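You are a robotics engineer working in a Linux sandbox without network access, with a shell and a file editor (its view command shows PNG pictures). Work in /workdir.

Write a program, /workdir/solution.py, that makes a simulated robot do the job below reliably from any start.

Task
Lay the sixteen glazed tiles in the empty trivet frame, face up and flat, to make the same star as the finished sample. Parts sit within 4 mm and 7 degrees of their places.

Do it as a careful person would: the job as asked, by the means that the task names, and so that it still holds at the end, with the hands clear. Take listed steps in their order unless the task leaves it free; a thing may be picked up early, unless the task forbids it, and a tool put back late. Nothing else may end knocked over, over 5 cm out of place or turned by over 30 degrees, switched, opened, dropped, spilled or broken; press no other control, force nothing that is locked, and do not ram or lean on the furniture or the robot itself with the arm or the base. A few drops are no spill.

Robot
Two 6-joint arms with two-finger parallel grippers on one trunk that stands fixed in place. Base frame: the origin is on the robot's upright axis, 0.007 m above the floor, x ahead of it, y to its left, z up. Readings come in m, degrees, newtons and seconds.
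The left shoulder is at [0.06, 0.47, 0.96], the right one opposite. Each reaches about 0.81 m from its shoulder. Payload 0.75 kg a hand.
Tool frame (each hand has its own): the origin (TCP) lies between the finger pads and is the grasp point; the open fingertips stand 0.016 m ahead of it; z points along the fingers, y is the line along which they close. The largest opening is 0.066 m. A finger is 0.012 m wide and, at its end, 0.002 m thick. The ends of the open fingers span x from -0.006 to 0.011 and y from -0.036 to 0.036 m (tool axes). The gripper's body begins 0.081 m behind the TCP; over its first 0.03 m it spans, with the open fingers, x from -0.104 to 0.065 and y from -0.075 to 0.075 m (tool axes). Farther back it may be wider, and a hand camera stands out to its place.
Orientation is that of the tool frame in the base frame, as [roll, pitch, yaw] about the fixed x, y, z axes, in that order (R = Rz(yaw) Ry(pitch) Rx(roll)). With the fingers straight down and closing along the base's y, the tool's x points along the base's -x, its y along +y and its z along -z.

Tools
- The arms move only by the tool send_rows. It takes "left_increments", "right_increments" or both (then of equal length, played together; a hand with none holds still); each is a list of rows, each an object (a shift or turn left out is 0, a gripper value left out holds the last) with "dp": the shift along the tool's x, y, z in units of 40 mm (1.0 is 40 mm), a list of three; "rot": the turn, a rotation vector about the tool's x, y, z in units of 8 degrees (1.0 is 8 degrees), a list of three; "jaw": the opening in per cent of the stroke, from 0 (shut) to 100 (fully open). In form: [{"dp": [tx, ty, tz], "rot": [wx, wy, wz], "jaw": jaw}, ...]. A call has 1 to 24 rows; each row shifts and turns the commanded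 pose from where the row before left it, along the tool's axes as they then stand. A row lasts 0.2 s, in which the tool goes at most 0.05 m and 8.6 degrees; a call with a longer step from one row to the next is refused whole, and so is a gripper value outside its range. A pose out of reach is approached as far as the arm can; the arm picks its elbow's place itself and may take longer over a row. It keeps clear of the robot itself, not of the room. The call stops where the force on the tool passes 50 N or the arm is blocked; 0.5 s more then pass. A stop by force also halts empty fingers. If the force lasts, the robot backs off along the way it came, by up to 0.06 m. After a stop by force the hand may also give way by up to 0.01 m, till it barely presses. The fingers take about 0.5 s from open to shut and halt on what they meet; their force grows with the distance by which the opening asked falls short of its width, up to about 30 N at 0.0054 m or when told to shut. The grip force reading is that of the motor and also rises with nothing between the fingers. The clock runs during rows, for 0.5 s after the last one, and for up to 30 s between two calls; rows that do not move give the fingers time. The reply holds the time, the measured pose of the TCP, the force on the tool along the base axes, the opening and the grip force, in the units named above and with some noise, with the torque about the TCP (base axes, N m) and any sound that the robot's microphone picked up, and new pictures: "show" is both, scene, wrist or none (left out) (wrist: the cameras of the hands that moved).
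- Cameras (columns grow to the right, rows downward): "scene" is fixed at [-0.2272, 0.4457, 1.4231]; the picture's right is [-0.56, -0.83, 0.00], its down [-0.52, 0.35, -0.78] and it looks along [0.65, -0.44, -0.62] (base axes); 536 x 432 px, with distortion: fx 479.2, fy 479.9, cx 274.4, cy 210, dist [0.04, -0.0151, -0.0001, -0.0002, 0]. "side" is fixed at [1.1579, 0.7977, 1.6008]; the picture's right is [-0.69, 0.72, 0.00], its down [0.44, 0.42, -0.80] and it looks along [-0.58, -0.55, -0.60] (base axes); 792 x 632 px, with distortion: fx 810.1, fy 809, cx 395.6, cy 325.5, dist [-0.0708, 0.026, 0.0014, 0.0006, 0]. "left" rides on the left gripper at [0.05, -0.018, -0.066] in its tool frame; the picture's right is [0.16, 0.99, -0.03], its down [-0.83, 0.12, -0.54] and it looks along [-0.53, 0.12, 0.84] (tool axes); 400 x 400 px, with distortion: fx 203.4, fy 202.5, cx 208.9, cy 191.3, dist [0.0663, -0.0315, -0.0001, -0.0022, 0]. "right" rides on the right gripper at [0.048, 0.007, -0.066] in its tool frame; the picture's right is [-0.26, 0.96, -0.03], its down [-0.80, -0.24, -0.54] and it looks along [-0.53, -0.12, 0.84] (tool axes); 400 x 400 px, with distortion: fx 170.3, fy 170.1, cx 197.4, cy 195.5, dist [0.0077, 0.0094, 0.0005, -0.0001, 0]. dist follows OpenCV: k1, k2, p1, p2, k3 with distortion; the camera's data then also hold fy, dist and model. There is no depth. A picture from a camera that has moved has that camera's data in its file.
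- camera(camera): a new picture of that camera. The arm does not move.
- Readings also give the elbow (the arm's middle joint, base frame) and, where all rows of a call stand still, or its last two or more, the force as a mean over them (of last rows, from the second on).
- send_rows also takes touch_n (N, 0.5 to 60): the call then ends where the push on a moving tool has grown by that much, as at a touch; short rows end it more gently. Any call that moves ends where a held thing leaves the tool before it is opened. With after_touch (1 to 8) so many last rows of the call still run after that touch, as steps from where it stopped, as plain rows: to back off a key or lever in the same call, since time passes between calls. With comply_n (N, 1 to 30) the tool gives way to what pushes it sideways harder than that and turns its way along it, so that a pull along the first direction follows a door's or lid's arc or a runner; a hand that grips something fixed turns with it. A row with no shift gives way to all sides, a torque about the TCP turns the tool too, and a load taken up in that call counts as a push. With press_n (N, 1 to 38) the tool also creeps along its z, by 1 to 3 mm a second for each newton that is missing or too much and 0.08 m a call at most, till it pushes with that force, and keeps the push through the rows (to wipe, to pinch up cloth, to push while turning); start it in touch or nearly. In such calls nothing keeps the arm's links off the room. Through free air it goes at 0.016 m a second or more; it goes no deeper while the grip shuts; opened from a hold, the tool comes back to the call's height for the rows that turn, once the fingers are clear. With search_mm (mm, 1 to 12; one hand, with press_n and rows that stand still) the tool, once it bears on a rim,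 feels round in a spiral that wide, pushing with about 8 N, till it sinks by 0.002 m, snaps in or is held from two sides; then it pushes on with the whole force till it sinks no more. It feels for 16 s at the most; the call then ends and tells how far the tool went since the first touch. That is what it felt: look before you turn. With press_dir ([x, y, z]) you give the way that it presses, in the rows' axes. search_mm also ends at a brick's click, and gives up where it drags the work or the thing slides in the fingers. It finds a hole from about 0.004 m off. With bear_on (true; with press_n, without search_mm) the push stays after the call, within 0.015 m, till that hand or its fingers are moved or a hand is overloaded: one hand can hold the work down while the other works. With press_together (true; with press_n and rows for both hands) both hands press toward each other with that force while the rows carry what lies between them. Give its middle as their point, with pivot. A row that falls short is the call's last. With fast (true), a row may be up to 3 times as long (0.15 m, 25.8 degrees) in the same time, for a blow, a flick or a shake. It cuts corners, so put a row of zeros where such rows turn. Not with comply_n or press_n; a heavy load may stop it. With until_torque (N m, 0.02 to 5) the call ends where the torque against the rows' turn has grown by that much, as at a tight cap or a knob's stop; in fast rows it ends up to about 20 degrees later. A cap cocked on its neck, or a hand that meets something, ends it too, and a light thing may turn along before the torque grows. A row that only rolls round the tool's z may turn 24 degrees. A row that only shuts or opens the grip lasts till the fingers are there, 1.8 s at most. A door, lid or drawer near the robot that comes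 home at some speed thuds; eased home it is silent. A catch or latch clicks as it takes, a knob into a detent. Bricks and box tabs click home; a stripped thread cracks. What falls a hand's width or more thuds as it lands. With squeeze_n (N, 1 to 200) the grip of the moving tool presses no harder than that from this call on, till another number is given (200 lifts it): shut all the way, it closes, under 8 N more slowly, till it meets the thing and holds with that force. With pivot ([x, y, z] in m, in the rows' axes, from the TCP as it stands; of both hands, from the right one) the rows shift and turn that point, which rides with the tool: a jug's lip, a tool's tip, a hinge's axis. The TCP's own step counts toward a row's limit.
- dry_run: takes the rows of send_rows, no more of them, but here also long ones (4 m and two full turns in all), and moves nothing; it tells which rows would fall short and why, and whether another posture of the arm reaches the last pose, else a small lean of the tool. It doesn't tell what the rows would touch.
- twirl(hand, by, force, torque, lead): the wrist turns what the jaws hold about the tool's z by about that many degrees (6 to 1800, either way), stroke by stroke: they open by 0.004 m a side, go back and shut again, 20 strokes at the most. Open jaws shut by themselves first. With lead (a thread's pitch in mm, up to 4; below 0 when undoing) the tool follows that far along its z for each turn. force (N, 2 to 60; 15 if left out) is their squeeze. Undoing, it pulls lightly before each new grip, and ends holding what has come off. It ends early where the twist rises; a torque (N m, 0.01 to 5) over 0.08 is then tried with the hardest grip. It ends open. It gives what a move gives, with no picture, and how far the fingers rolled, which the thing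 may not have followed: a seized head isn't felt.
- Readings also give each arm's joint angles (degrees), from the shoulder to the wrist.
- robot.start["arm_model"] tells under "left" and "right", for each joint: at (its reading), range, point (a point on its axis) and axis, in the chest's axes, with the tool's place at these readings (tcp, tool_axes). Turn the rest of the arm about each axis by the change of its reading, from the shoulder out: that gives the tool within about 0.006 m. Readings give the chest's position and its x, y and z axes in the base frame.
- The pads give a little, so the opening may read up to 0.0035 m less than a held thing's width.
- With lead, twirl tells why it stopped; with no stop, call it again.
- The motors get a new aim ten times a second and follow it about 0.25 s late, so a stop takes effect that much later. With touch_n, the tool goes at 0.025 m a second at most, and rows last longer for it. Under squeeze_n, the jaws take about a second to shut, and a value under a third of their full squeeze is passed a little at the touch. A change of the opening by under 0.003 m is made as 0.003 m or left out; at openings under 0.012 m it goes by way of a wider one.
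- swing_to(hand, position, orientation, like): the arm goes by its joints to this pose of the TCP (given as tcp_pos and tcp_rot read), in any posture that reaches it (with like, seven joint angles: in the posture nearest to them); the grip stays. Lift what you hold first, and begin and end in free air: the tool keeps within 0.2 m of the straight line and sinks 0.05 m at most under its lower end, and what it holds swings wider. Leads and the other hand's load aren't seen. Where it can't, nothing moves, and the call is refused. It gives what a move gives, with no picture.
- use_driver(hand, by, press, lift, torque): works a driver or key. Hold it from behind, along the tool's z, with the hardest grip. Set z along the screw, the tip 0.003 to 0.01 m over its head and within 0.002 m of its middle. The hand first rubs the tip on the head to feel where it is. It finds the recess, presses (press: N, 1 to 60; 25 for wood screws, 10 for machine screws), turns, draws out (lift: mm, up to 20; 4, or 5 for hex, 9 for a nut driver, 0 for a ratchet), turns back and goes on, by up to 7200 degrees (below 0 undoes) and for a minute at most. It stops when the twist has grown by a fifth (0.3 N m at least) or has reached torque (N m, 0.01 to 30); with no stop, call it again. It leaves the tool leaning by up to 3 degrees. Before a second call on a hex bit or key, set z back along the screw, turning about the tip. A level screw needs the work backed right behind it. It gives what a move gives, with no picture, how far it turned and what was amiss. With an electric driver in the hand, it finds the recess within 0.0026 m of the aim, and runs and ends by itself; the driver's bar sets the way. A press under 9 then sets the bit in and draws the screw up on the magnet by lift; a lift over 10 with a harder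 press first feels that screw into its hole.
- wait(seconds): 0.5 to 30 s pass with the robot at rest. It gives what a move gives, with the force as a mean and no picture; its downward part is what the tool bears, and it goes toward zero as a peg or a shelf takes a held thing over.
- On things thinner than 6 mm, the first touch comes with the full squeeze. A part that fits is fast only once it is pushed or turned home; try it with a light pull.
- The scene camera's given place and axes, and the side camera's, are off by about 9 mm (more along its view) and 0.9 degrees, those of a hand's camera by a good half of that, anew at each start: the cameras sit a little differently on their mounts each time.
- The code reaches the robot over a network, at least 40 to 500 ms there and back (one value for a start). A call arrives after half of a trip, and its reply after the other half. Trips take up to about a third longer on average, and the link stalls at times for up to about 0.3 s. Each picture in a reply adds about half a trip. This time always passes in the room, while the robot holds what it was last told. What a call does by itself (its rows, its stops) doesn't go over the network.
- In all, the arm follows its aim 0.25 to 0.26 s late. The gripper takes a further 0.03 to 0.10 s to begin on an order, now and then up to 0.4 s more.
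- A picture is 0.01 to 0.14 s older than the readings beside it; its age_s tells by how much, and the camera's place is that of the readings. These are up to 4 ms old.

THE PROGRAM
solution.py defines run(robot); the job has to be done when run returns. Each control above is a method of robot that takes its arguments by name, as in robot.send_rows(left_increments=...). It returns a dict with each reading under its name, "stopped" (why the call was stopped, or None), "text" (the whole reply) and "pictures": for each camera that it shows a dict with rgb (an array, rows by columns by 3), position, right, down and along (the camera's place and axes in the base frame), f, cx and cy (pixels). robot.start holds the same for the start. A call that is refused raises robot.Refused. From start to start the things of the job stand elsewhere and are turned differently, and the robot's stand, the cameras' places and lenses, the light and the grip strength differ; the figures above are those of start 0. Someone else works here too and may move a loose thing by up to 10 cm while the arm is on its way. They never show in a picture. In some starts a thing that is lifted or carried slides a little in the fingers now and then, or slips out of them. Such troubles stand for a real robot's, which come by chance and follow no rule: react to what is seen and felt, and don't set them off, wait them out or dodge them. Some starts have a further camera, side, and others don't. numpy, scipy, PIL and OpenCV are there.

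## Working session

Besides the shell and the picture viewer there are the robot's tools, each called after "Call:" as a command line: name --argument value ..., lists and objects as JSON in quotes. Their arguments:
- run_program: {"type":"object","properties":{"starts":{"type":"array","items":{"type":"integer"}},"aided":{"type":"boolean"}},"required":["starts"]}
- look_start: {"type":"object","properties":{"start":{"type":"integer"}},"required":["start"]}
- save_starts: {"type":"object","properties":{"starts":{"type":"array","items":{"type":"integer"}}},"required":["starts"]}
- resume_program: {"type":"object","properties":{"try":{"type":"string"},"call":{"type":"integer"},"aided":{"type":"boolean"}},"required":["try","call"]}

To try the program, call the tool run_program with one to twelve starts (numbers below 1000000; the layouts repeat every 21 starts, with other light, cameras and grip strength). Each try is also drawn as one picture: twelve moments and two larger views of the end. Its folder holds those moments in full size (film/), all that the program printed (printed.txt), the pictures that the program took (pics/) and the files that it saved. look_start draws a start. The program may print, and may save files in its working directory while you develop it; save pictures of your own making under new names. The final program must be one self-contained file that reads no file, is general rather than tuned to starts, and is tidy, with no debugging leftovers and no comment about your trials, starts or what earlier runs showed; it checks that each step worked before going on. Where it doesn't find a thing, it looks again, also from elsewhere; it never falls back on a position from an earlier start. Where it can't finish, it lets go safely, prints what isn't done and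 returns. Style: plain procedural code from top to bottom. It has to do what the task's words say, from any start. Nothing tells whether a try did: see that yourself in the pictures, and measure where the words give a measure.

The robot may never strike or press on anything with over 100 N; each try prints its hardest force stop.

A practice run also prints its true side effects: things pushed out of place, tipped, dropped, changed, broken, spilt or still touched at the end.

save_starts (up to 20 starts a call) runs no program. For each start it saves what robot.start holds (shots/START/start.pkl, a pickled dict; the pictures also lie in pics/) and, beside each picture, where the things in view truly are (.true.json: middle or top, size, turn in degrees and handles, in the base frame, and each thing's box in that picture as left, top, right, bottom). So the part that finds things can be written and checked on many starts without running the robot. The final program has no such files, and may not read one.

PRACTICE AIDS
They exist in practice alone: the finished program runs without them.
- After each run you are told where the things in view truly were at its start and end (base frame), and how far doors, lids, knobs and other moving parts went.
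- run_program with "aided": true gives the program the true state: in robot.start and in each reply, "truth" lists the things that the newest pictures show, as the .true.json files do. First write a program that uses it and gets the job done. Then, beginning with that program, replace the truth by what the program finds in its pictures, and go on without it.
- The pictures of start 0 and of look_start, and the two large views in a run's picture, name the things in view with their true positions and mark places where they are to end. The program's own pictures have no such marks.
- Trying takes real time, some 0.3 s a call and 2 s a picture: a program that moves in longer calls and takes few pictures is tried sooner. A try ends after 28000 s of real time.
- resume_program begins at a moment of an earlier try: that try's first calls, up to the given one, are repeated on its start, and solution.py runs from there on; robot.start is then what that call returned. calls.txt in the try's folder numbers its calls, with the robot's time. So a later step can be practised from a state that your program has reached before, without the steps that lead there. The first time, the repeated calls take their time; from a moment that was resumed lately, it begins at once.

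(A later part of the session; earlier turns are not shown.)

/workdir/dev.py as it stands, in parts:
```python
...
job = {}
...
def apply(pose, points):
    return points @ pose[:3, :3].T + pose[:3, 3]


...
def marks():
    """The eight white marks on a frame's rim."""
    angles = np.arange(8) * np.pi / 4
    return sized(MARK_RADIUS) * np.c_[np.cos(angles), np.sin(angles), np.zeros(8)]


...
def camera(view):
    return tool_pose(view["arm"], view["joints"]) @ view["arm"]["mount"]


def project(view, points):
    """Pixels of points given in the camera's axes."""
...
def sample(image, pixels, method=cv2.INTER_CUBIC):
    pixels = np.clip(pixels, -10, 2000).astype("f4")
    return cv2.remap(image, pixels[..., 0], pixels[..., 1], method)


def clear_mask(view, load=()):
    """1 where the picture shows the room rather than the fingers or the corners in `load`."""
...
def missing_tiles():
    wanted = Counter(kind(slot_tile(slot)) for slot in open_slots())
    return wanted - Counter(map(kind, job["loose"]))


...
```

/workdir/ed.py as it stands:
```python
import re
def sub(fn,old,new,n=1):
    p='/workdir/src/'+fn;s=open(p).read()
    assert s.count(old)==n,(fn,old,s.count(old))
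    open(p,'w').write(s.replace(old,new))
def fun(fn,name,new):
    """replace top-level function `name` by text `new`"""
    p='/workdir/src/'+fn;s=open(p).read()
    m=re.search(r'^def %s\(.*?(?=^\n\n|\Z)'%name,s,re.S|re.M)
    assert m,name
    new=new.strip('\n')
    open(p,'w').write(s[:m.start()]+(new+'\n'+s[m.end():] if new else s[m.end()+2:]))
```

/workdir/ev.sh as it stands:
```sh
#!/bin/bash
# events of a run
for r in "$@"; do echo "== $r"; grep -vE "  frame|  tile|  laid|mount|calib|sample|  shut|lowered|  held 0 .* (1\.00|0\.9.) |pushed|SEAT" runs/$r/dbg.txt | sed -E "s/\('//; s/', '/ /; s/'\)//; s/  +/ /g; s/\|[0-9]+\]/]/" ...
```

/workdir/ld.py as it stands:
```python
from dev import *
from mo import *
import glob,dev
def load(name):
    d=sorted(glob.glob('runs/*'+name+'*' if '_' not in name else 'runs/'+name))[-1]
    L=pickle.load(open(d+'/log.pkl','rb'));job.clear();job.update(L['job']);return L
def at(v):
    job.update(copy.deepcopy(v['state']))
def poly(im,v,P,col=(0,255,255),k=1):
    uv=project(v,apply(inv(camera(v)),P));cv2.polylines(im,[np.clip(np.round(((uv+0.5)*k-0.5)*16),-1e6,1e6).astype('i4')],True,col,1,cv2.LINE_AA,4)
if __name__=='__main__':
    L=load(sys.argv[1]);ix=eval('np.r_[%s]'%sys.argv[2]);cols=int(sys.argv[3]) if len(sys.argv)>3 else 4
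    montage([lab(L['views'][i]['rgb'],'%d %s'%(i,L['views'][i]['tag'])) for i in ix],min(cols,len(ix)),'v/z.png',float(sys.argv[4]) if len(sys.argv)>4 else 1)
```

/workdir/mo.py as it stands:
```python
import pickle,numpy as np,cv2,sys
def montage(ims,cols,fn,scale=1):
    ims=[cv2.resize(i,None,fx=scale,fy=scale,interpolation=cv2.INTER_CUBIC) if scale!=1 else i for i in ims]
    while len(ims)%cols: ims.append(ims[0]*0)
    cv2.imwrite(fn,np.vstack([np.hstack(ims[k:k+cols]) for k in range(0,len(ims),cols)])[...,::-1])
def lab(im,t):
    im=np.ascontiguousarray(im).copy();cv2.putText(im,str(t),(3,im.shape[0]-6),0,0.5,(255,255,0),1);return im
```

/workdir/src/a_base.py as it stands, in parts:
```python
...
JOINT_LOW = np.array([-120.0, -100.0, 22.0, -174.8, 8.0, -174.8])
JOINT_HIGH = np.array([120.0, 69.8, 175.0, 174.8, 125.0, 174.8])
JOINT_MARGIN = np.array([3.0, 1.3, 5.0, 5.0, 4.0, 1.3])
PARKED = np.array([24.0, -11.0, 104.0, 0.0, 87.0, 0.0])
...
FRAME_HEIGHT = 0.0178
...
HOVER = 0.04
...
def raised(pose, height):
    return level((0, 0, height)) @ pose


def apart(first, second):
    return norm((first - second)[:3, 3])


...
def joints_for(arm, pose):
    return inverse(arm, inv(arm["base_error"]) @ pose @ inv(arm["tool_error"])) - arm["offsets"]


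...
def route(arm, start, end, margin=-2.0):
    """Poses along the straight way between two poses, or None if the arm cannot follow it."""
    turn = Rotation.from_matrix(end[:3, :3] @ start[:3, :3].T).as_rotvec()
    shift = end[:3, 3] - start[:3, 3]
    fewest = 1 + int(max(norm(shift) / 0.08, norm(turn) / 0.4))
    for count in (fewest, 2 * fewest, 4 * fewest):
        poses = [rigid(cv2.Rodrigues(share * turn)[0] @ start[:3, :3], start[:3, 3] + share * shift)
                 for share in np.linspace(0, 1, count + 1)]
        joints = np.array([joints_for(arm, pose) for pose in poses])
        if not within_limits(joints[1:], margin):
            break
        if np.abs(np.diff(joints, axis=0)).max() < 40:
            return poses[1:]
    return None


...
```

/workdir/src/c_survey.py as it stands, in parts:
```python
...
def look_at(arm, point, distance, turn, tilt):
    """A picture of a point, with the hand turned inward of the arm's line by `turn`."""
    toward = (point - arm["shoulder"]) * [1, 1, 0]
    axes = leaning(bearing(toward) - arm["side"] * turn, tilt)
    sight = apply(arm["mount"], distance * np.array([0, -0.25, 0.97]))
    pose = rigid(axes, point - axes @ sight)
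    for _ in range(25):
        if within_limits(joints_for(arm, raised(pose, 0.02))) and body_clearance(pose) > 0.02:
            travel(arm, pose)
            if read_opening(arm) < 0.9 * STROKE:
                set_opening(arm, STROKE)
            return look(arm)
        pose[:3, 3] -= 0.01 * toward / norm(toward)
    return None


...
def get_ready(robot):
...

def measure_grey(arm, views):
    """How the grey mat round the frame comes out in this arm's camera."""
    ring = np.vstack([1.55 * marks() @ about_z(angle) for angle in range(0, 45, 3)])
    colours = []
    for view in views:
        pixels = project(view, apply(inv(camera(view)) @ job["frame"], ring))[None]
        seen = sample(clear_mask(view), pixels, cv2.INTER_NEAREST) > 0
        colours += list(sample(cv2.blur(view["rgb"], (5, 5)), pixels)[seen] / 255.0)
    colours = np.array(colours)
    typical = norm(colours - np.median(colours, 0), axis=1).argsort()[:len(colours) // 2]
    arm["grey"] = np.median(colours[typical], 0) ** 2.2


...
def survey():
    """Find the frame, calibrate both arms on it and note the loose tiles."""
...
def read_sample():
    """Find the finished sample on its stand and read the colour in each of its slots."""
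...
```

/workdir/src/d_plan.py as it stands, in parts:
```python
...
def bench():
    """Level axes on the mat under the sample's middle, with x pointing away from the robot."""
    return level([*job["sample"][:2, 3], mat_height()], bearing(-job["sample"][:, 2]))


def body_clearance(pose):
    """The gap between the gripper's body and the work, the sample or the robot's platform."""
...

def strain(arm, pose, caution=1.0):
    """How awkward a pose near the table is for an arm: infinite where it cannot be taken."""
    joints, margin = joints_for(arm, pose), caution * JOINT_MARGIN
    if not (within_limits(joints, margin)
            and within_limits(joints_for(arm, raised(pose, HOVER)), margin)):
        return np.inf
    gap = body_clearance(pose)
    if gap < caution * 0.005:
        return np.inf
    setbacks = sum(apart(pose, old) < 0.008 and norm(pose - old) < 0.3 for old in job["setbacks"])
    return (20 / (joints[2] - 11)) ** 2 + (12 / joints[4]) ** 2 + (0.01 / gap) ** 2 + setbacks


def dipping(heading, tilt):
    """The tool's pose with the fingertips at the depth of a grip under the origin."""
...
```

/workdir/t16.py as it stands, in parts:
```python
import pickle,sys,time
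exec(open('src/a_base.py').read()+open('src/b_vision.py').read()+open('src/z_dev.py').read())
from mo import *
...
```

```bash
cd /workdir && ls runs; cat > t35.py <<'E'
from ld import *
for r in sys.argv[1:]:
  L=load(r)
  for a in job['arms']:
    M=[];K=[]
    for v in L['views'][:21]:
        if v['arm']['name']!=a['name']: continue
        v['arm'].setdefault('base_error',np.eye(4))
        P=inv(camera(v))
        def col(pts):
            px=project(v,apply(P,pts))[None];seen=sample(clear_mask(v),px,cv2.INTER_NEAREST)>0
            return list(sample(cv2.blur(v['rgb'],(3,3)),px)[seen])
        F=L['views'][21]['state']['frame']
        g=np.array([[x,s*y,-.0178] for x in np.linspace(-.06,.1,12) for y in np.linspace(.15,.25,10) for s in (1,-1)])
        M+=col(F[:3,3]+g@bench()[:3,:3].T);K+=col(apply(F,marks()))
    m=np.median(M,0);K=np.array(K,float);k=np.median(K,0);g=a['grey']**(1/2.2)*255
    print(r,a['name'][0],'used',g,(g/g[1])[::2],'mat',m,(m/m[1])[::2],'mark',k,(k/k[1])[::2],'ratio',(m/m[1]/k*k[1])[::2],'sat',(K.max(1)>252).mean().round(2))
E
OMP_NUM_THREADS=1 python3 t35.py 015_start7 017_start11 018_start4 018_start15 018_start5;  ./ev.sh 018_start4 018_start15 | grep -v " in \["
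```

```text
003_start7
004_start7
005_start11
005_start5
005_start7
006_start11
007_start11
008_start11
009_start7
010_start7
011_start7
012_start7
013_start11
014_start11
015_start7
016_start12
016_start13
016_start5
017_start11
017_start4
018_start15
018_start4
018_start5
015_start7 l used [154. 127. 113.] [1.21 0.89] mat [154. 128. 113.] [1.2  0.88] mark [255. 246. 218.] [1.04 0.89] ratio [1.16 1.  ] sat 0.86
015_start7 r used [143. 124. 105.] [1.15 0.85] mat [147. 132. 115.] [1.11 0.87] mark [254. 242. 203.] [1.05 0.84] ratio [1.06 1.04] sat 0.59
017_start11 l used [137. 120.  96.] [1.14 0.8 ] mat [135. 116.  94.] [1.16 0.81] mark [242. 226. 194.] [1.07 0.86] ratio [1.09 0.94] sat 0.3
017_start11 r used [124. 100.  78.] [1.24 0.78] mat [123.  96.  76.] [1.28 0.79] mark [219. 190. 158.] [1.15 0.83] ratio [1.11 0.95] sat 0.0
018_start4 l used [147. 140. 117.] [1.05 0.84] mat [134. 128. 109.] [1.05 0.85] mark [208. 202. 184.] [1.03 0.91] ratio [1.02 0.93] sat 0.0
018_start4 r used [165.  136.5 111. ] [1.21 0.81] mat [160. 136. 110.] [1.18 0.81] mark [238. 202. 174.] [1.18 0.86] ratio [1.   0.94] sat 0.08
018_start15 l used [118.5 106.   83. ] [1.12 0.78] mat [111. 103.  84.] [1.08 0.82] mark [198.5 188.  145. ] [1.06 0.77] ratio [1.02 1.06] sat 0.0
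018_start15 r used [138. 113.  92.] [1.22 0.81] mat [131. 110.  90.] [1.19 0.82] mark [222. 192. 149.] [1.16 0.78] ratio [1.03 1.05] sat 0.0
018_start5 l used [149. 113.  52.] [1.32 0.46] mat [128. 106.  79.] [1.21 0.75] mark [236. 202. 172.] [1.17 0.85] ratio [1.03 0.88] sat 0.18
018_start5 r used [142. 111.  69.] [1.28 0.62] mat [138. 114.  78.] [1.21 0.68] mark [243.  203.5 155. ] [1.19 0.76] ratio [1.01 0.9 ] sat 0.19
== 018_start4
[21] Counter({diamond blue: 4, ('square', 'green'): 4, ('diamond', 'white'): 4, ('square', 'yellow'): 2, ('square', 'red'): 2})
[21] MOVE left square red slot 1 cost 1.92 tilt 34.00
[26] MOVE right square green slot 15 cost 2.44 tilt 38.00
[31] MOVE left square yellow slot 13 cost 0.36 tilt 18.00
[36] MOVE right square green slot 11 cost 0.52 tilt 24.00
[41] PUSH left square yellow 13 0.21 tilt 18.00 [1.07 1.07 0. 0. 0. 0.07]
[42] MOVE left square green slot 3 cost 0.29 tilt 12.00
[47] MOVE right square red slot 9 cost 0.40 tilt 24.00
[52] MOVE left square yellow slot 5 cost 0.33 tilt 12.00
[55] held 0 [-0.14 0.01 0.08 -1.06 3.23 0.2 ] 0.85 0.11 0.53
[58] MOVE right square green slot 7 cost 2.26 tilt 38.00
[63] MOVE left diamond blue slot 14 cost 0.51 tilt 30.00
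[68] MOVE right diamond white slot None cost 1.12 tilt 30.00
[70] set down -4.51 [-0.2 -0.02]
[71] MOVE left diamond white slot 0 cost 0.42 tilt 24.00
[76] MOVE right diamond white slot 12 cost 0.63 tilt 34.00
[81] MOVE left diamond blue slot 2 cost 0.30 tilt 18.00
[86] DRAG left diamond blue 0.38 tilt 12.00 [-15.32 12.86 0. ]
[88] MOVE left diamond blue slot 10 cost 0.31 tilt 12.00
[93] PUSH left diamond blue 2 0.17 tilt 12.00 [ 0.54 -1.31 0. 0. 0. 0.29]
[94] MOVE right diamond white slot 4 cost 2.13 tilt 38.00
[99] PUSH left diamond white 4 0.16 tilt 12.00 [ 0.5 -1.22 0. 0. 0. 1.05]
[100] PUSH left diamond white 4 0.16 tilt 12.00 [ 0.56 -1.34 0. 0. 0. 0.93]
[101] MOVE left diamond white slot 8 cost 1.45 tilt 24.00
[106] MOVE left diamond blue slot 6 cost 0.31 tilt 12.00
[114] worst 0 0.39
== 018_start15
[21] Counter({diamond white: 4, ('square', 'green'): 4, ('diamond', 'blue'): 4, ('square', 'yellow'): 2, ('square', 'red'): 2})
[21] MOVE left square red slot 1 cost 2.16 tilt 38.00
[22] not there 0.07
[22] TRACK square red [0.47 0.35 0.76]
[25] stray 21 [ 1. 2.77 49.85 44.23 13.16] [ 1. 1.68 49.85 44.21 13.15] [ 1. 2.22 49.85 44.21 13.21]
[25] MOVE left square red slot 1 cost 2.06 tilt 38.00
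[30] MOVE right square green slot 15 cost 6.40 tilt 42.00
[33] BLOCKED
[34] BLOCKED
[37] PUSH left square green 15 0.37 tilt 30.00 [ 5.75 -5.75 0. 0. 0. -8.26]
[38] PUSH left square green 15 0.37 tilt 30.00 [6.04 6.04 0. 0. 0. 2.98]
[39] PUSH left square green 15 0.34 tilt 24.00 [ 0.99 0.99 0. 0. 0. -1.48]
[40] MOVE right square yellow slot None cost 4.46 tilt 42.00
[42] set down -3.78 [-0.19 -0.11]
[43] TRACK square yellow [ 0.33 -0.04 0.76]
[46] stray 15 [ 0.91 1.5 32.7 -4.5 4.69] [ 0.91 1.68 32.71 -4.51 4.71] [ 0.91 0.64 32.7 -4.5 4.89]
[46] MOVE right square yellow slot 13 cost 0.54 tilt 24.00
[47] not there 0.94
[47] TRACK square yellow [ 0.33 -0.05 0.75]
[50] stray 24 [ 0.86 1.48 32.71 -4.48 4.43] [ 0.85 0.84 32.71 -4.49 4.44] [ 0.85 2.28 32.7 -4.49 4.36]
[50] MOVE right square yellow slot 13 cost 0.53 tilt 24.00
[51] not there 0.93
[51] TRACK square yellow [ 0.33 -0.04 0.75]
[54] stray 17 [ 0.89 2.75 32.72 -4.49 4.16] [ 0.88 3.12 32.71 -4.49 4.35] [ 0.87 1.97 32.72 -4.49 4.24]
[54] MOVE right square yellow slot 13 cost 0.54 tilt 24.00
[55] not there 0.90
[55] TRACK square yellow [ 0.33 -0.04 0.75]
[58] stray 20 [ 0.88 2.95 32.71 -4.46 4.18] [ 0.88 3.11 32.7 -4.47 4.34] [ 0.88 4.31 32.71 -4.47 4.41]
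[58] MOVE right square yellow slot 13 cost 0.55 tilt 24.00
[59] not there 0.93
[59] TRACK square yellow [ 0.33 -0.04 0.75]
[62] stray 19 [ 0.87 1.28 32.7 -4.48 5.02] [ 0.87 0.75 32.7 -4.48 5.01] [ 0.87 2.34 32.69 -4.48 4.89]
[62] MOVE right square yellow slot 13 cost 0.53 tilt 24.00
[65] held 0 [ 0.05 -0. 0.41 0.15 2.56 -0.12] 0.89 0.43 0.43
[67] TRACK square yellow [ 0.53 -0.01 0.78]
[70] stray 21 [ 0.95 2.19 52.7 -0.98 25.39] [ 0.95 2.06 52.7 -0.98 25.37] [ 0.95 3.02 52.7 -0.98 25.55]
[70] PUSH left square green 15 0.34 tilt 24.00 [ 0.75 0.75 0. 0. 0. -1.12]
[71] MOVE right square green slot 11 cost 0.61 tilt 30.00
[76] MOVE left square yellow slot 5 cost 0.36 tilt 12.00
[81] PUSH left square red 1 0.27 tilt 24.00 [ 0.79 -0.79 0. 0. 0. 1.19]
[82] MOVE left square green slot 3 cost 0.44 tilt 24.00
[87] MOVE right square red slot 9 cost 2.72 tilt 30.00
[92] MOVE left square green slot 7 cost 0.49 tilt 12.00
[97] MOVE left diamond white slot 0 cost 5.10 tilt 34.00
[102] PUSH left diamond white 0 0.25 tilt 24.00 [ 0.29 0.7 0. 0. 0. -1.24]
[103] DRAG right diamond blue 1.61 tilt 34.00 [ -6.95 -39.39 0. ]
[105] TRACK diamond blue [ 0.69 -0.2 0.76]
[108] stray 25 [ 1. 2.28 69.03 -18.94 14.95] [ 1. 1.48 69. -18.95 15.31] [ 1. 2.12 69.03 -18.94 15.01]
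[108] MOVE left diamond blue slot 14 cost 0.45 tilt 30.00
[113] MOVE left diamond blue slot 2 cost 0.50 tilt 24.00
[118] MOVE right diamond white slot 12 cost 1.17 tilt 38.00
[123] MOVE right diamond blue slot 10 cost 3.19 tilt 42.00
[128] MOVE left diamond white slot 4 cost 1.62 tilt 38.00
[133] MOVE right diamond white slot 8 cost 2.41 tilt 38.00
[136] held 0 [ 0.32 0.19 0.12 -0.87 1.47 -0.24] 0.89 0.19 0.37
[136] BLOCKED
[137] held 0 [-0.01 0.04 0.09 -0.7 -0.23 -0.05] 0.88 0.14 0.40
[139] MOVE left diamond blue slot 6 cost 0.38 tilt 18.00
[147] worst 11 0.41
```

```bash
cd /workdir && grep -E "^\[(3[0-7]|6[3-7]|13[3-9])\|" runs/018_start15/dbg.txt | cut -c1-200; python3 ld.py 018_start15 '33,34,47,65,66,67,136,137' 4
```

```text
[30|188]   frame 4 0.03 [ 0.17 -0.08  0.59 -0.03  0.08 -0.06]
[30|188]   laid 1:0.0,1.2,0.1
[30|188] MOVE right ('square', 'green') slot 15 cost 6.40 tilt 42.00
[31|200]   tile [ 0.89  0.36  0.07  0.05 -0.02 -0.08] 1.00 0.27 0.24
[31|208]   lowered [0.43 0.73 0.01] 0
[31|209]   shut 40.30 41.70 33.40
[32|213]   held 0 [ 0.32  0.49 -0.14  0.69  0.6   0.26] 1.00 -0.15 0.27
[33|220]   held 0 [-0.1  -0.15  0.01 -1.1  -0.41 -0.34] 1.00 0.01 0.23
[33|220]   frame 3 0.02 [ 0.23 -0.04  0.27  0.04 -0.01  0.03]
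[33|228]   lowered [ 1.37  1.87 10.49] 0
[33|228]   BLOCKED
[34|235]   held 0 [-0.03  0.02 -0.05 -0.58 -0.45 -0.11] 1.00 -0.05 0.21
[34|235]   frame 4 0.03 [ 0.38 -0.03  0.22  0.04  0.01  0.03]
[34|243]   lowered [1.47 1.14 9.35] 0
[34|243]   BLOCKED
[35|249]   held 0 [-0.02 -0.07 -0.02  0.46 -0.17  0.09] 1.00 -0.02 0.23
[35|249]   frame 3 0.05 [ 0.28  0.04  0.48  0.08 -0.03 -0.07]
[35|263]   lowered [ 0.14 -0.46  0.5 ] 2
[36|264]   held 0 [ 0.07  0.26 -0.02 -0.97 -0.04  0.14] 1.00 -0.03 0.26
[36|264]   in [-11.86  -0.27   5.14  -0.01  -1.45  96.68] lean 0 5.63
[37|268]   frame 3 0.03 [-0.31  0.03  0.34  0.04 -0.    0.09]
[37|268]   laid 1:-0.0,0.9,-0.2 15:-11.7,0.0,7.2
[37|268] SEAT 15 [10.77  5.55] 0.21 0.21
[37|268] PUSH left ('square', 'green') 15 0.37 tilt 30.00 [ 5.75 -5.75  0.    0.    0.   -8.26]
[37|287]   lowered [-0.75  0.53 -0.56] 0
[37|295]   pushed [-1.49 -0.2   2.82  0.25 -0.21 -0.34]
[63|536]   tile [-0.32 -0.49  0.22  0.06  0.19 -0.35] 0.86 0.90 0.45
[63|546]   lowered [-0.11 -0.7  -0.28] 1
[63|547]   shut 40.50 41.70 32.90
[64|550]   held 0 [ 0.16  0.59  0.    2.14 -1.18 -0.14] 1.00 -0.02 0.24
[65|556]   held 0 [ 0.05 -0.    0.41  0.15  2.56 -0.12] 0.89 0.43 0.43
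[65|556]   frame 2 0.01 [ 0.31 -1.92 -0.07  0.01  0.    0.06]
[65|565]   lowered [-0.1  -0.86 -1.9 ] 0
[66|566]   held 0 [-0.07  0.09  0.43 -0.8  -0.38 -0.26] 0.98 0.43 0.29
[66|566]   in [ 0.85 -0.4   4.84  1.53 -1.14 90.05] lean 0 5.71
[67|571]   frame 4 0.03 [ 0.35 -0.34  0.12 -0.01  0.06  0.01]
[67|571]   laid 1:-0.3,0.8,0.2 15:-0.5,-0.2,1.7
[67|571] TRACK ('square', 'yellow') [ 0.53 -0.01  0.78]
[133|1194]   frame 4 0.06 [ 0.29 -0.09  0.41 -0.02  0.05  0.08]
[133|1194]   laid 0:-0.8,-0.2,0.8 1:0.9,-0.1,1.7 2:-0.2,0.2,-0.3 4:0.1,0.3,-0.5 5:0.2,-0.3,0.2 9:-0.3,-0.3,0.1 10:0.0,-0.6,-0.6 11:1.6,0.0,-0.3 12:0.6,-0.4,0.2 14:0.4,-0.7,0.2 15:-0.3,0.3,0.8
[133|1194] MOVE right ('diamond', 'white') slot 8 cost 2.41 tilt 38.00
[134|1205]   tile [-0.18  0.32  0.07 -0.    0.02  0.1 ] 1.00 0.40 0.14
[134|1213]   lowered [ 0.34 -1.15 -0.43] 0
[134|1214]   shut 27.70 29.03 33.10
[135|1218]   held 0 [-1.13  0.95 -0.04  1.49 -1.72  0.89] 0.88 -0.04 0.49
[136|1225]   held 0 [ 0.32  0.19  0.12 -0.87  1.47 -0.24] 0.89 0.19 0.37
[136|1225]   frame 5 0.04 [-0.12 -0.19 -0.05  0.06  0.05 -0.03]
[136|1231]   lowered [1.3  2.54 9.65] 0
[136|1231]   BLOCKED
[137|1237]   held 0 [-0.01  0.04  0.09 -0.7  -0.23 -0.05] 0.88 0.14 0.40
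[137|1237]   frame 5 0.03 [ 0.3   0.14  0.2   0.03  0.06 -0.07]
[137|1243]   lowered [-0.56 -0.3  -1.86] 0
[138|1244]   held 0 [-0.01 -0.06  0.13  1.09 -0.07 -0.08] 0.95 0.19 0.30
[138|1244]   in [ 0.46  1.02  9.25 -3.75  0.12 -0.13] lean 4 10.28
[139|1248]   frame 6 0.10 [-0.12 -0.02  0.3   0.01  0.09  0.04]
[139|1248]   laid 0:-0.8,-0.3,0.6 1:0.6,-0.2,2.0 2:-0.1,0.1,0.0 3:0.0,0.6,0.5 4:-0.4,0.6,-0.3 8:0.2,0.2,-0.3 11:1.6,0.1,0.0 12:0.8,-0.5,-0.0 14:0.5,-0.9,-0.2 15:-0.2,0.3,0.8
[139|1248] MOVE left ('diamond', 'blue') slot 6 cost 0.38 tilt 18.00
```

View /workdir/v/z.png

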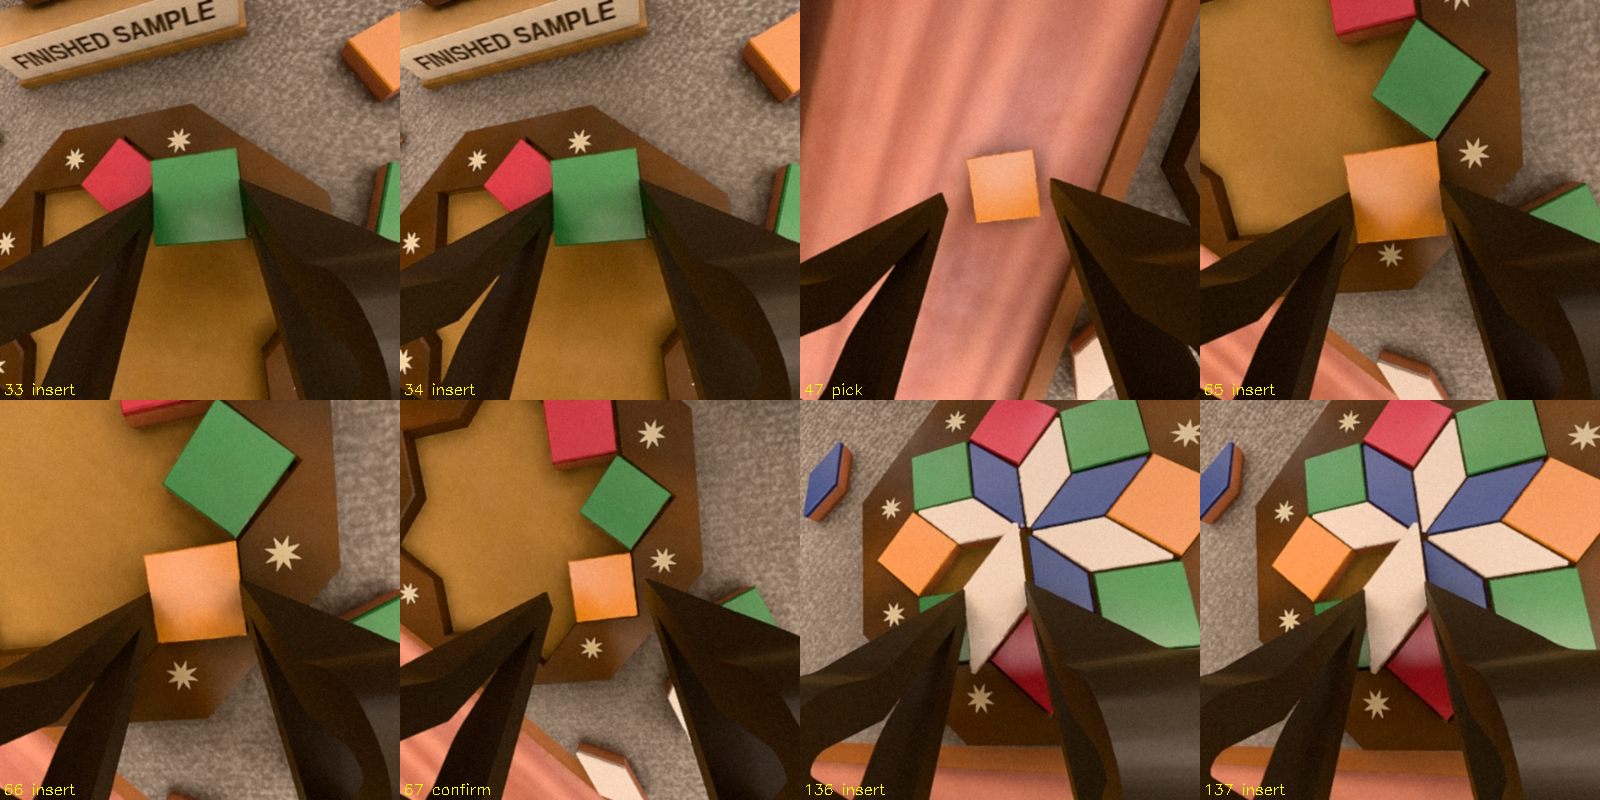

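```bash
cd /workdir && cat > t36.py <<'E'
from ld import *
L=load(sys.argv[1])
for t in L['trace']:
    if t['n']-1 in eval('np.r_[%s]'%sys.argv[2]): print(t['n']-1,t['tag'],'aim',t['aim'],'miss',t['miss'],'err',t['err']*1000,'goal',t.get('goal',np.zeros(2))[1].round(1))
E
python3 t36.py 018_start15 33,136,137
```

```text
33 step aim [  50.95   66.69   35.31  -32.64   44.36 -118.37] miss [-0.04 -0.04 -0.26  0.    0.25 -0.15] err [-0.84  0.3  -1.92] goal 0.0
33 creep aim [  50.86   67.09   34.96  -32.62   44.27 -118.44] miss [ 0.06  0.24 -0.23  0.04  0.16  0.03] err [ 0.54 -0.15  1.55] goal 67.6
33 creep aim [  51.23   68.2    34.25  -33.08   44.13 -117.69] miss [ 0.05  0.41 -0.41  0.06  0.07 -0.23] err [ 0.35 -0.52  2.4 ] goal 68.6
33 creep aim [  51.26   68.86   34.    -33.32   43.81 -117.33] miss [-0.05  0.79  0.15  0.09 -0.29 -0.17] err [ 1.37  1.87 10.49] goal 69.1
33 step aim [  51.08   64.03   36.06  -32.42   45.21 -118.72] miss [ 0.01  0.13 -0.46 -0.16  0.28 -0.1 ] err [-0.8  -0.13 -1.43] goal 0.0
136 step aim [  61.36   66.65   33.93  -33.61   54.09 -109.71] miss [ 0.09 -0.08 -0.   -0.44 -0.07  0.26] err [-0.33 -0.68 -1.74] goal 0.0
136 creep aim [  61.36   67.34   33.03  -33.52   54.27 -109.86] miss [ 0.    0.04  0.01 -0.02  0.03  0.12] err [0.06 0.25 0.52] goal 67.9
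136 creep aim [  61.41   68.41   32.22  -33.65   54.07 -109.63] miss [-0.    0.76  0.08  0.03  0.04 -0.13] err [1.3  2.54 9.65] goal 69.0
136 step aim [  61.6    64.08   34.65  -33.71   54.46 -109.8 ] miss [ 0.08 -0.13  0.04 -0.17 -0.34 -0.05] err [ 0.1  -1.74 -1.81] goal 0.0
137 step aim [  61.53   63.17   37.81  -35.05   51.28 -107.21] miss [ 0.   -0.22  0.36 -0.23 -0.36  0.22] err [-0.26 -0.41 -1.01] goal 0.0
137 creep aim [  61.7    63.81   38.74  -35.88   50.09 -105.85] miss [ 0.02 -0.12 -0.18 -0.03  0.17 -0.06] err [-0.35 -0.47 -2.43] goal 65.9
137 creep aim [  61.72   64.51   40.    -36.89   48.52 -104.29] miss [-0.01 -0.07 -0.16 -0.04  0.11  0.06] err [-0.56 -0.3  -1.86] goal 66.0
```

```bash
cd /workdir && cat > t37.py <<'E'
from ld import *
for r in sorted(glob.glob('runs/*/log.pkl')):
    try: L=pickle.load(open(r,'rb'))
    except Exception as e: continue
    if not isinstance(L,dict): continue
    for t in L.get('trace',[]):
        if isinstance(t,dict) and 'aim' in t and np.shape(t['aim'])==(6,) and t['aim'][1]>66.9: print(r[5:16],t['h'],t['n']-1,t['tag'],'aim',t['aim'],'miss',t['miss'][1].round(2),'at',(t['goal']-t['miss'])[1].round(2) if 'goal' in t else '')
    print(r,[max([v['joints'][k] for v in L.get('views',[]) if 'joints' in v]+[0]) for k in (1,5)])
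E
python3 t37.py 2>&1 | cut -c1-160 | tail -40; python3 - <<'E'
from ld import *
L=load('018_start15');print([a['offsets'] for a in job['arms']]);print(L['start']['arm_model']['right']['range'])
E
```

```text
runs/009_start7/log.pkl [np.float64(55.95720632111304), np.float64(164.68535397249644)]
runs/010_start7/log.pkl [np.float64(60.71208661733247), np.float64(172.74682733662559)]
runs/012_start7/log.pkl [0, 0]
runs/013_start11/log.pkl [0, 0]
runs/014_start11/log.pkl [0, 0]
runs/015_start7/log.pkl [np.float64(60.74793520651803), np.float64(173.68523784659973)]
runs/016_start12/log.pkl [np.float64(62.9804499395949), np.float64(164.72968976044024)]
runs/016_start13/log.pkl [np.float64(61.368925505999364), np.float64(162.68509179309652)]
016_start5/ left 22 step aim [ 31.6   67.03  36.7    5.66  39.17 166.86] miss -0.03 at 
016_start5/ left 22 creep aim [ 31.34  67.1   38.97   6.22  36.86 166.06] miss 0.02 at 67.62
runs/016_start5/log.pkl [np.float64(64.3093192035299), np.float64(169.22951709113653)]
runs/017_start11/log.pkl [np.float64(66.01593682180331), np.float64(173.90089071064926)]
runs/017_start4/log.pkl [np.float64(61.99666797030101), np.float64(163.10919849517614)]
018_start15 right 33 creep aim [  50.86   67.09   34.96  -32.62   44.27 -118.44] miss 0.24 at 67.33
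018_start15 right 33 creep aim [  51.23   68.2    34.25  -33.08   44.13 -117.69] miss 0.41 at 68.17
018_start15 right 33 creep aim [  51.26   68.86   34.    -33.32   43.81 -117.33] miss 0.79 at 68.29
018_start15 right 34 step aim [  50.72   67.05   34.2   -31.21   45.25 -119.84] miss -0.1 at 
018_start15 right 34 creep aim [  50.64   67.44   33.81  -31.16   45.21 -119.94] miss -0.06 at 68.05
018_start15 right 34 creep aim [  50.59   67.61   35.86  -32.32   43.29 -118.33] miss -0.09 at 68.28
018_start15 right 34 creep aim [  50.6    68.46   34.27  -31.92   43.93 -118.88] miss 0.88 at 68.19
018_start15 right 136 creep aim [  61.36   67.34   33.03  -33.52   54.27 -109.86] miss 0.04 at 67.86
018_start15 right 136 creep aim [  61.41   68.41   32.22  -33.65   54.07 -109.63] miss 0.76 at 68.2
runs/018_start15/log.pkl [np.float64(66.80542752310163), np.float64(175.17144725750927)]
018_start4/ right 29 step aim [  56.7    66.93   34.55  -35.37   55.75 -115.44] miss -0.14 at 
018_start4/ right 29 creep aim [  56.46   67.48   33.87  -35.24   55.72 -115.75] miss 0.26 at 67.83
018_start4/ right 29 creep aim [  56.46   67.81   33.46  -35.2    55.79 -115.82] miss -0.29 at 68.59
018_start4/ right 29 creep aim [  56.41   68.03   34.73  -35.79   54.54 -114.81] miss 0.1 at 68.54
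018_start4/ right 29 creep aim [  56.4    68.38   35.01  -36.06   54.03 -114.35] miss 0.05 at 68.9
018_start4/ right 61 creep aim [ 51.77  67.3   33.87  31.08  54.61 123.51] miss 0.04 at 67.58
018_start4/ right 61 creep aim [ 51.37  67.71  33.27  31.17  54.97 123.21] miss -0.33 at 68.35
018_start4/ right 61 creep aim [ 51.32  67.74  34.72  31.75  53.73 122.22] miss 0.01 at 68.33
018_start4/ right 61 creep aim [ 51.3   68.02  35.69  32.25  52.68 121.37] miss -0.23 at 68.68
018_start4/ left 102 creep aim [ 54.05  67.41  32.98  19.78  62.6  133.88] miss 0.09 at 67.71
runs/018_start4/log.pkl [np.float64(68.90469382176049), np.float64(163.0655951455197)]
runs/018_start5/log.pkl [np.float64(65.53352442518168), np.float64(174.15291744250732)]
[array([ 0.56, -0.23, -0.17,  0.15, -0.43,  0.25]), array([-0.05,  1.1 , -0.94, -1.98,  3.37,  0.07])]
[[-175.0, 175.0], [-104.0, 70.0], [0.0, 0.0], [2.0, 178.0], [-175.0, 175.0], [-105.0, 126.0], [-175.0, 175.0]]
```

```bash
cd /workdir && cat > e.py <<'E'
from ed import *
fun('c_survey.py','measure_grey','''
def measure_grey(arm, views):
    """How the grey mat on both sides of the frame comes out in this arm's camera."""
    points = [job["frame"][:3, 3] + [ahead, side * aside, -FRAME_HEIGHT] for ahead, aside, side
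              in product(np.linspace(-0.04, 0.12, 12), np.linspace(0.14, 0.24, 10), (1, -1))]
    colours = []
    for view in views:
        pixels = project(view, apply(inv(camera(view)), np.array(points)))[None]
        seen = sample(clear_mask(view), pixels, cv2.INTER_NEAREST) > 0
        colours += list(sample(cv2.blur(view["rgb"], (5, 5)), pixels)[seen] / 255.0)
    arm["grey"] = np.median(colours, 0) ** 2.2
''')
sub('a_base.py','JOINT_MARGIN = np','SHOULDER_STOP = 69.2\nJOINT_MARGIN = np')
fun('a_base.py','within_limits','''
def leeway(arm, joints):
    """How far each joint is from its limits; the shoulder's stop is met at a true angle."""
    highest = JOINT_HIGH.copy()
    highest[1] = min(highest[1], SHOULDER_STOP - arm["offsets"][1])
    return np.minimum(joints - JOINT_LOW, highest - joints)


def within_limits(arm, joints, margin=JOINT_MARGIN):
    return bool(np.all(leeway(arm, joints) > margin))
''')
sub('a_base.py','within_limits(joints[1:], margin)','within_limits(arm, joints[1:], margin)')
sub('c_survey.py','''        if within_limits(joints_for(arm, raised(pose, 0.02))) and body_clearance(pose) > 0.02:''','''        if within_limits(arm, joints_for(arm, raised(pose, 0.02))) and body_clearance(pose) > 0.02:''')
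fun('d_plan.py','strain','''
def strain(arm, pose, caution=1.0):
    """How awkward a pose near the table is for an arm: infinite where it cannot be taken."""
    joints, margin = joints_for(arm, pose), caution * JOINT_MARGIN
    if not (within_limits(arm, joints, margin)
            and within_limits(arm, joints_for(arm, raised(pose, HOVER)), margin)):
        return np.inf
    gap = body_clearance(pose)
    if gap < caution * 0.005:
        return np.inf
    nearness = [0.7 / leeway(arm, joints)[1], 20 / (joints[2] - 11), 12 / joints[4], 0.01 / gap]
    setbacks = sum(apart(pose, old) < 0.008 and norm(pose - old) < 0.3 for old in job["setbacks"])
    return np.sum(np.square(nearness)) + setbacks
''')
E
python3 e.py; cat xp.sh; cat > exp/s1.py <<'E'
def run(robot):
    get_ready(robot)
    survey()
    read_sample()
    print(sorted(Counter(map(kind, job["loose"])).values()), missing_tiles(), ''.join(c[0] for c in job["pattern"]))
    arm=job['arms'][1]
    look_at(arm, job["frame"][:3, 3] + [.25, 0, 0.06], 0.4, -30, 70)
    raise SystemExit
E
./xp.sh s1
```

```text
#!/bin/bash
cd /workdir; cat src/[a-e]_*.py exp/$1.py src/z_dev.py > solution.py
```

```bash
cd /workdir && sed -i '/raise SystemExit/d' exp/s1.py && ./xp.sh s1 && python3 -m py_compile solution.py
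```

```text
(no output)
```

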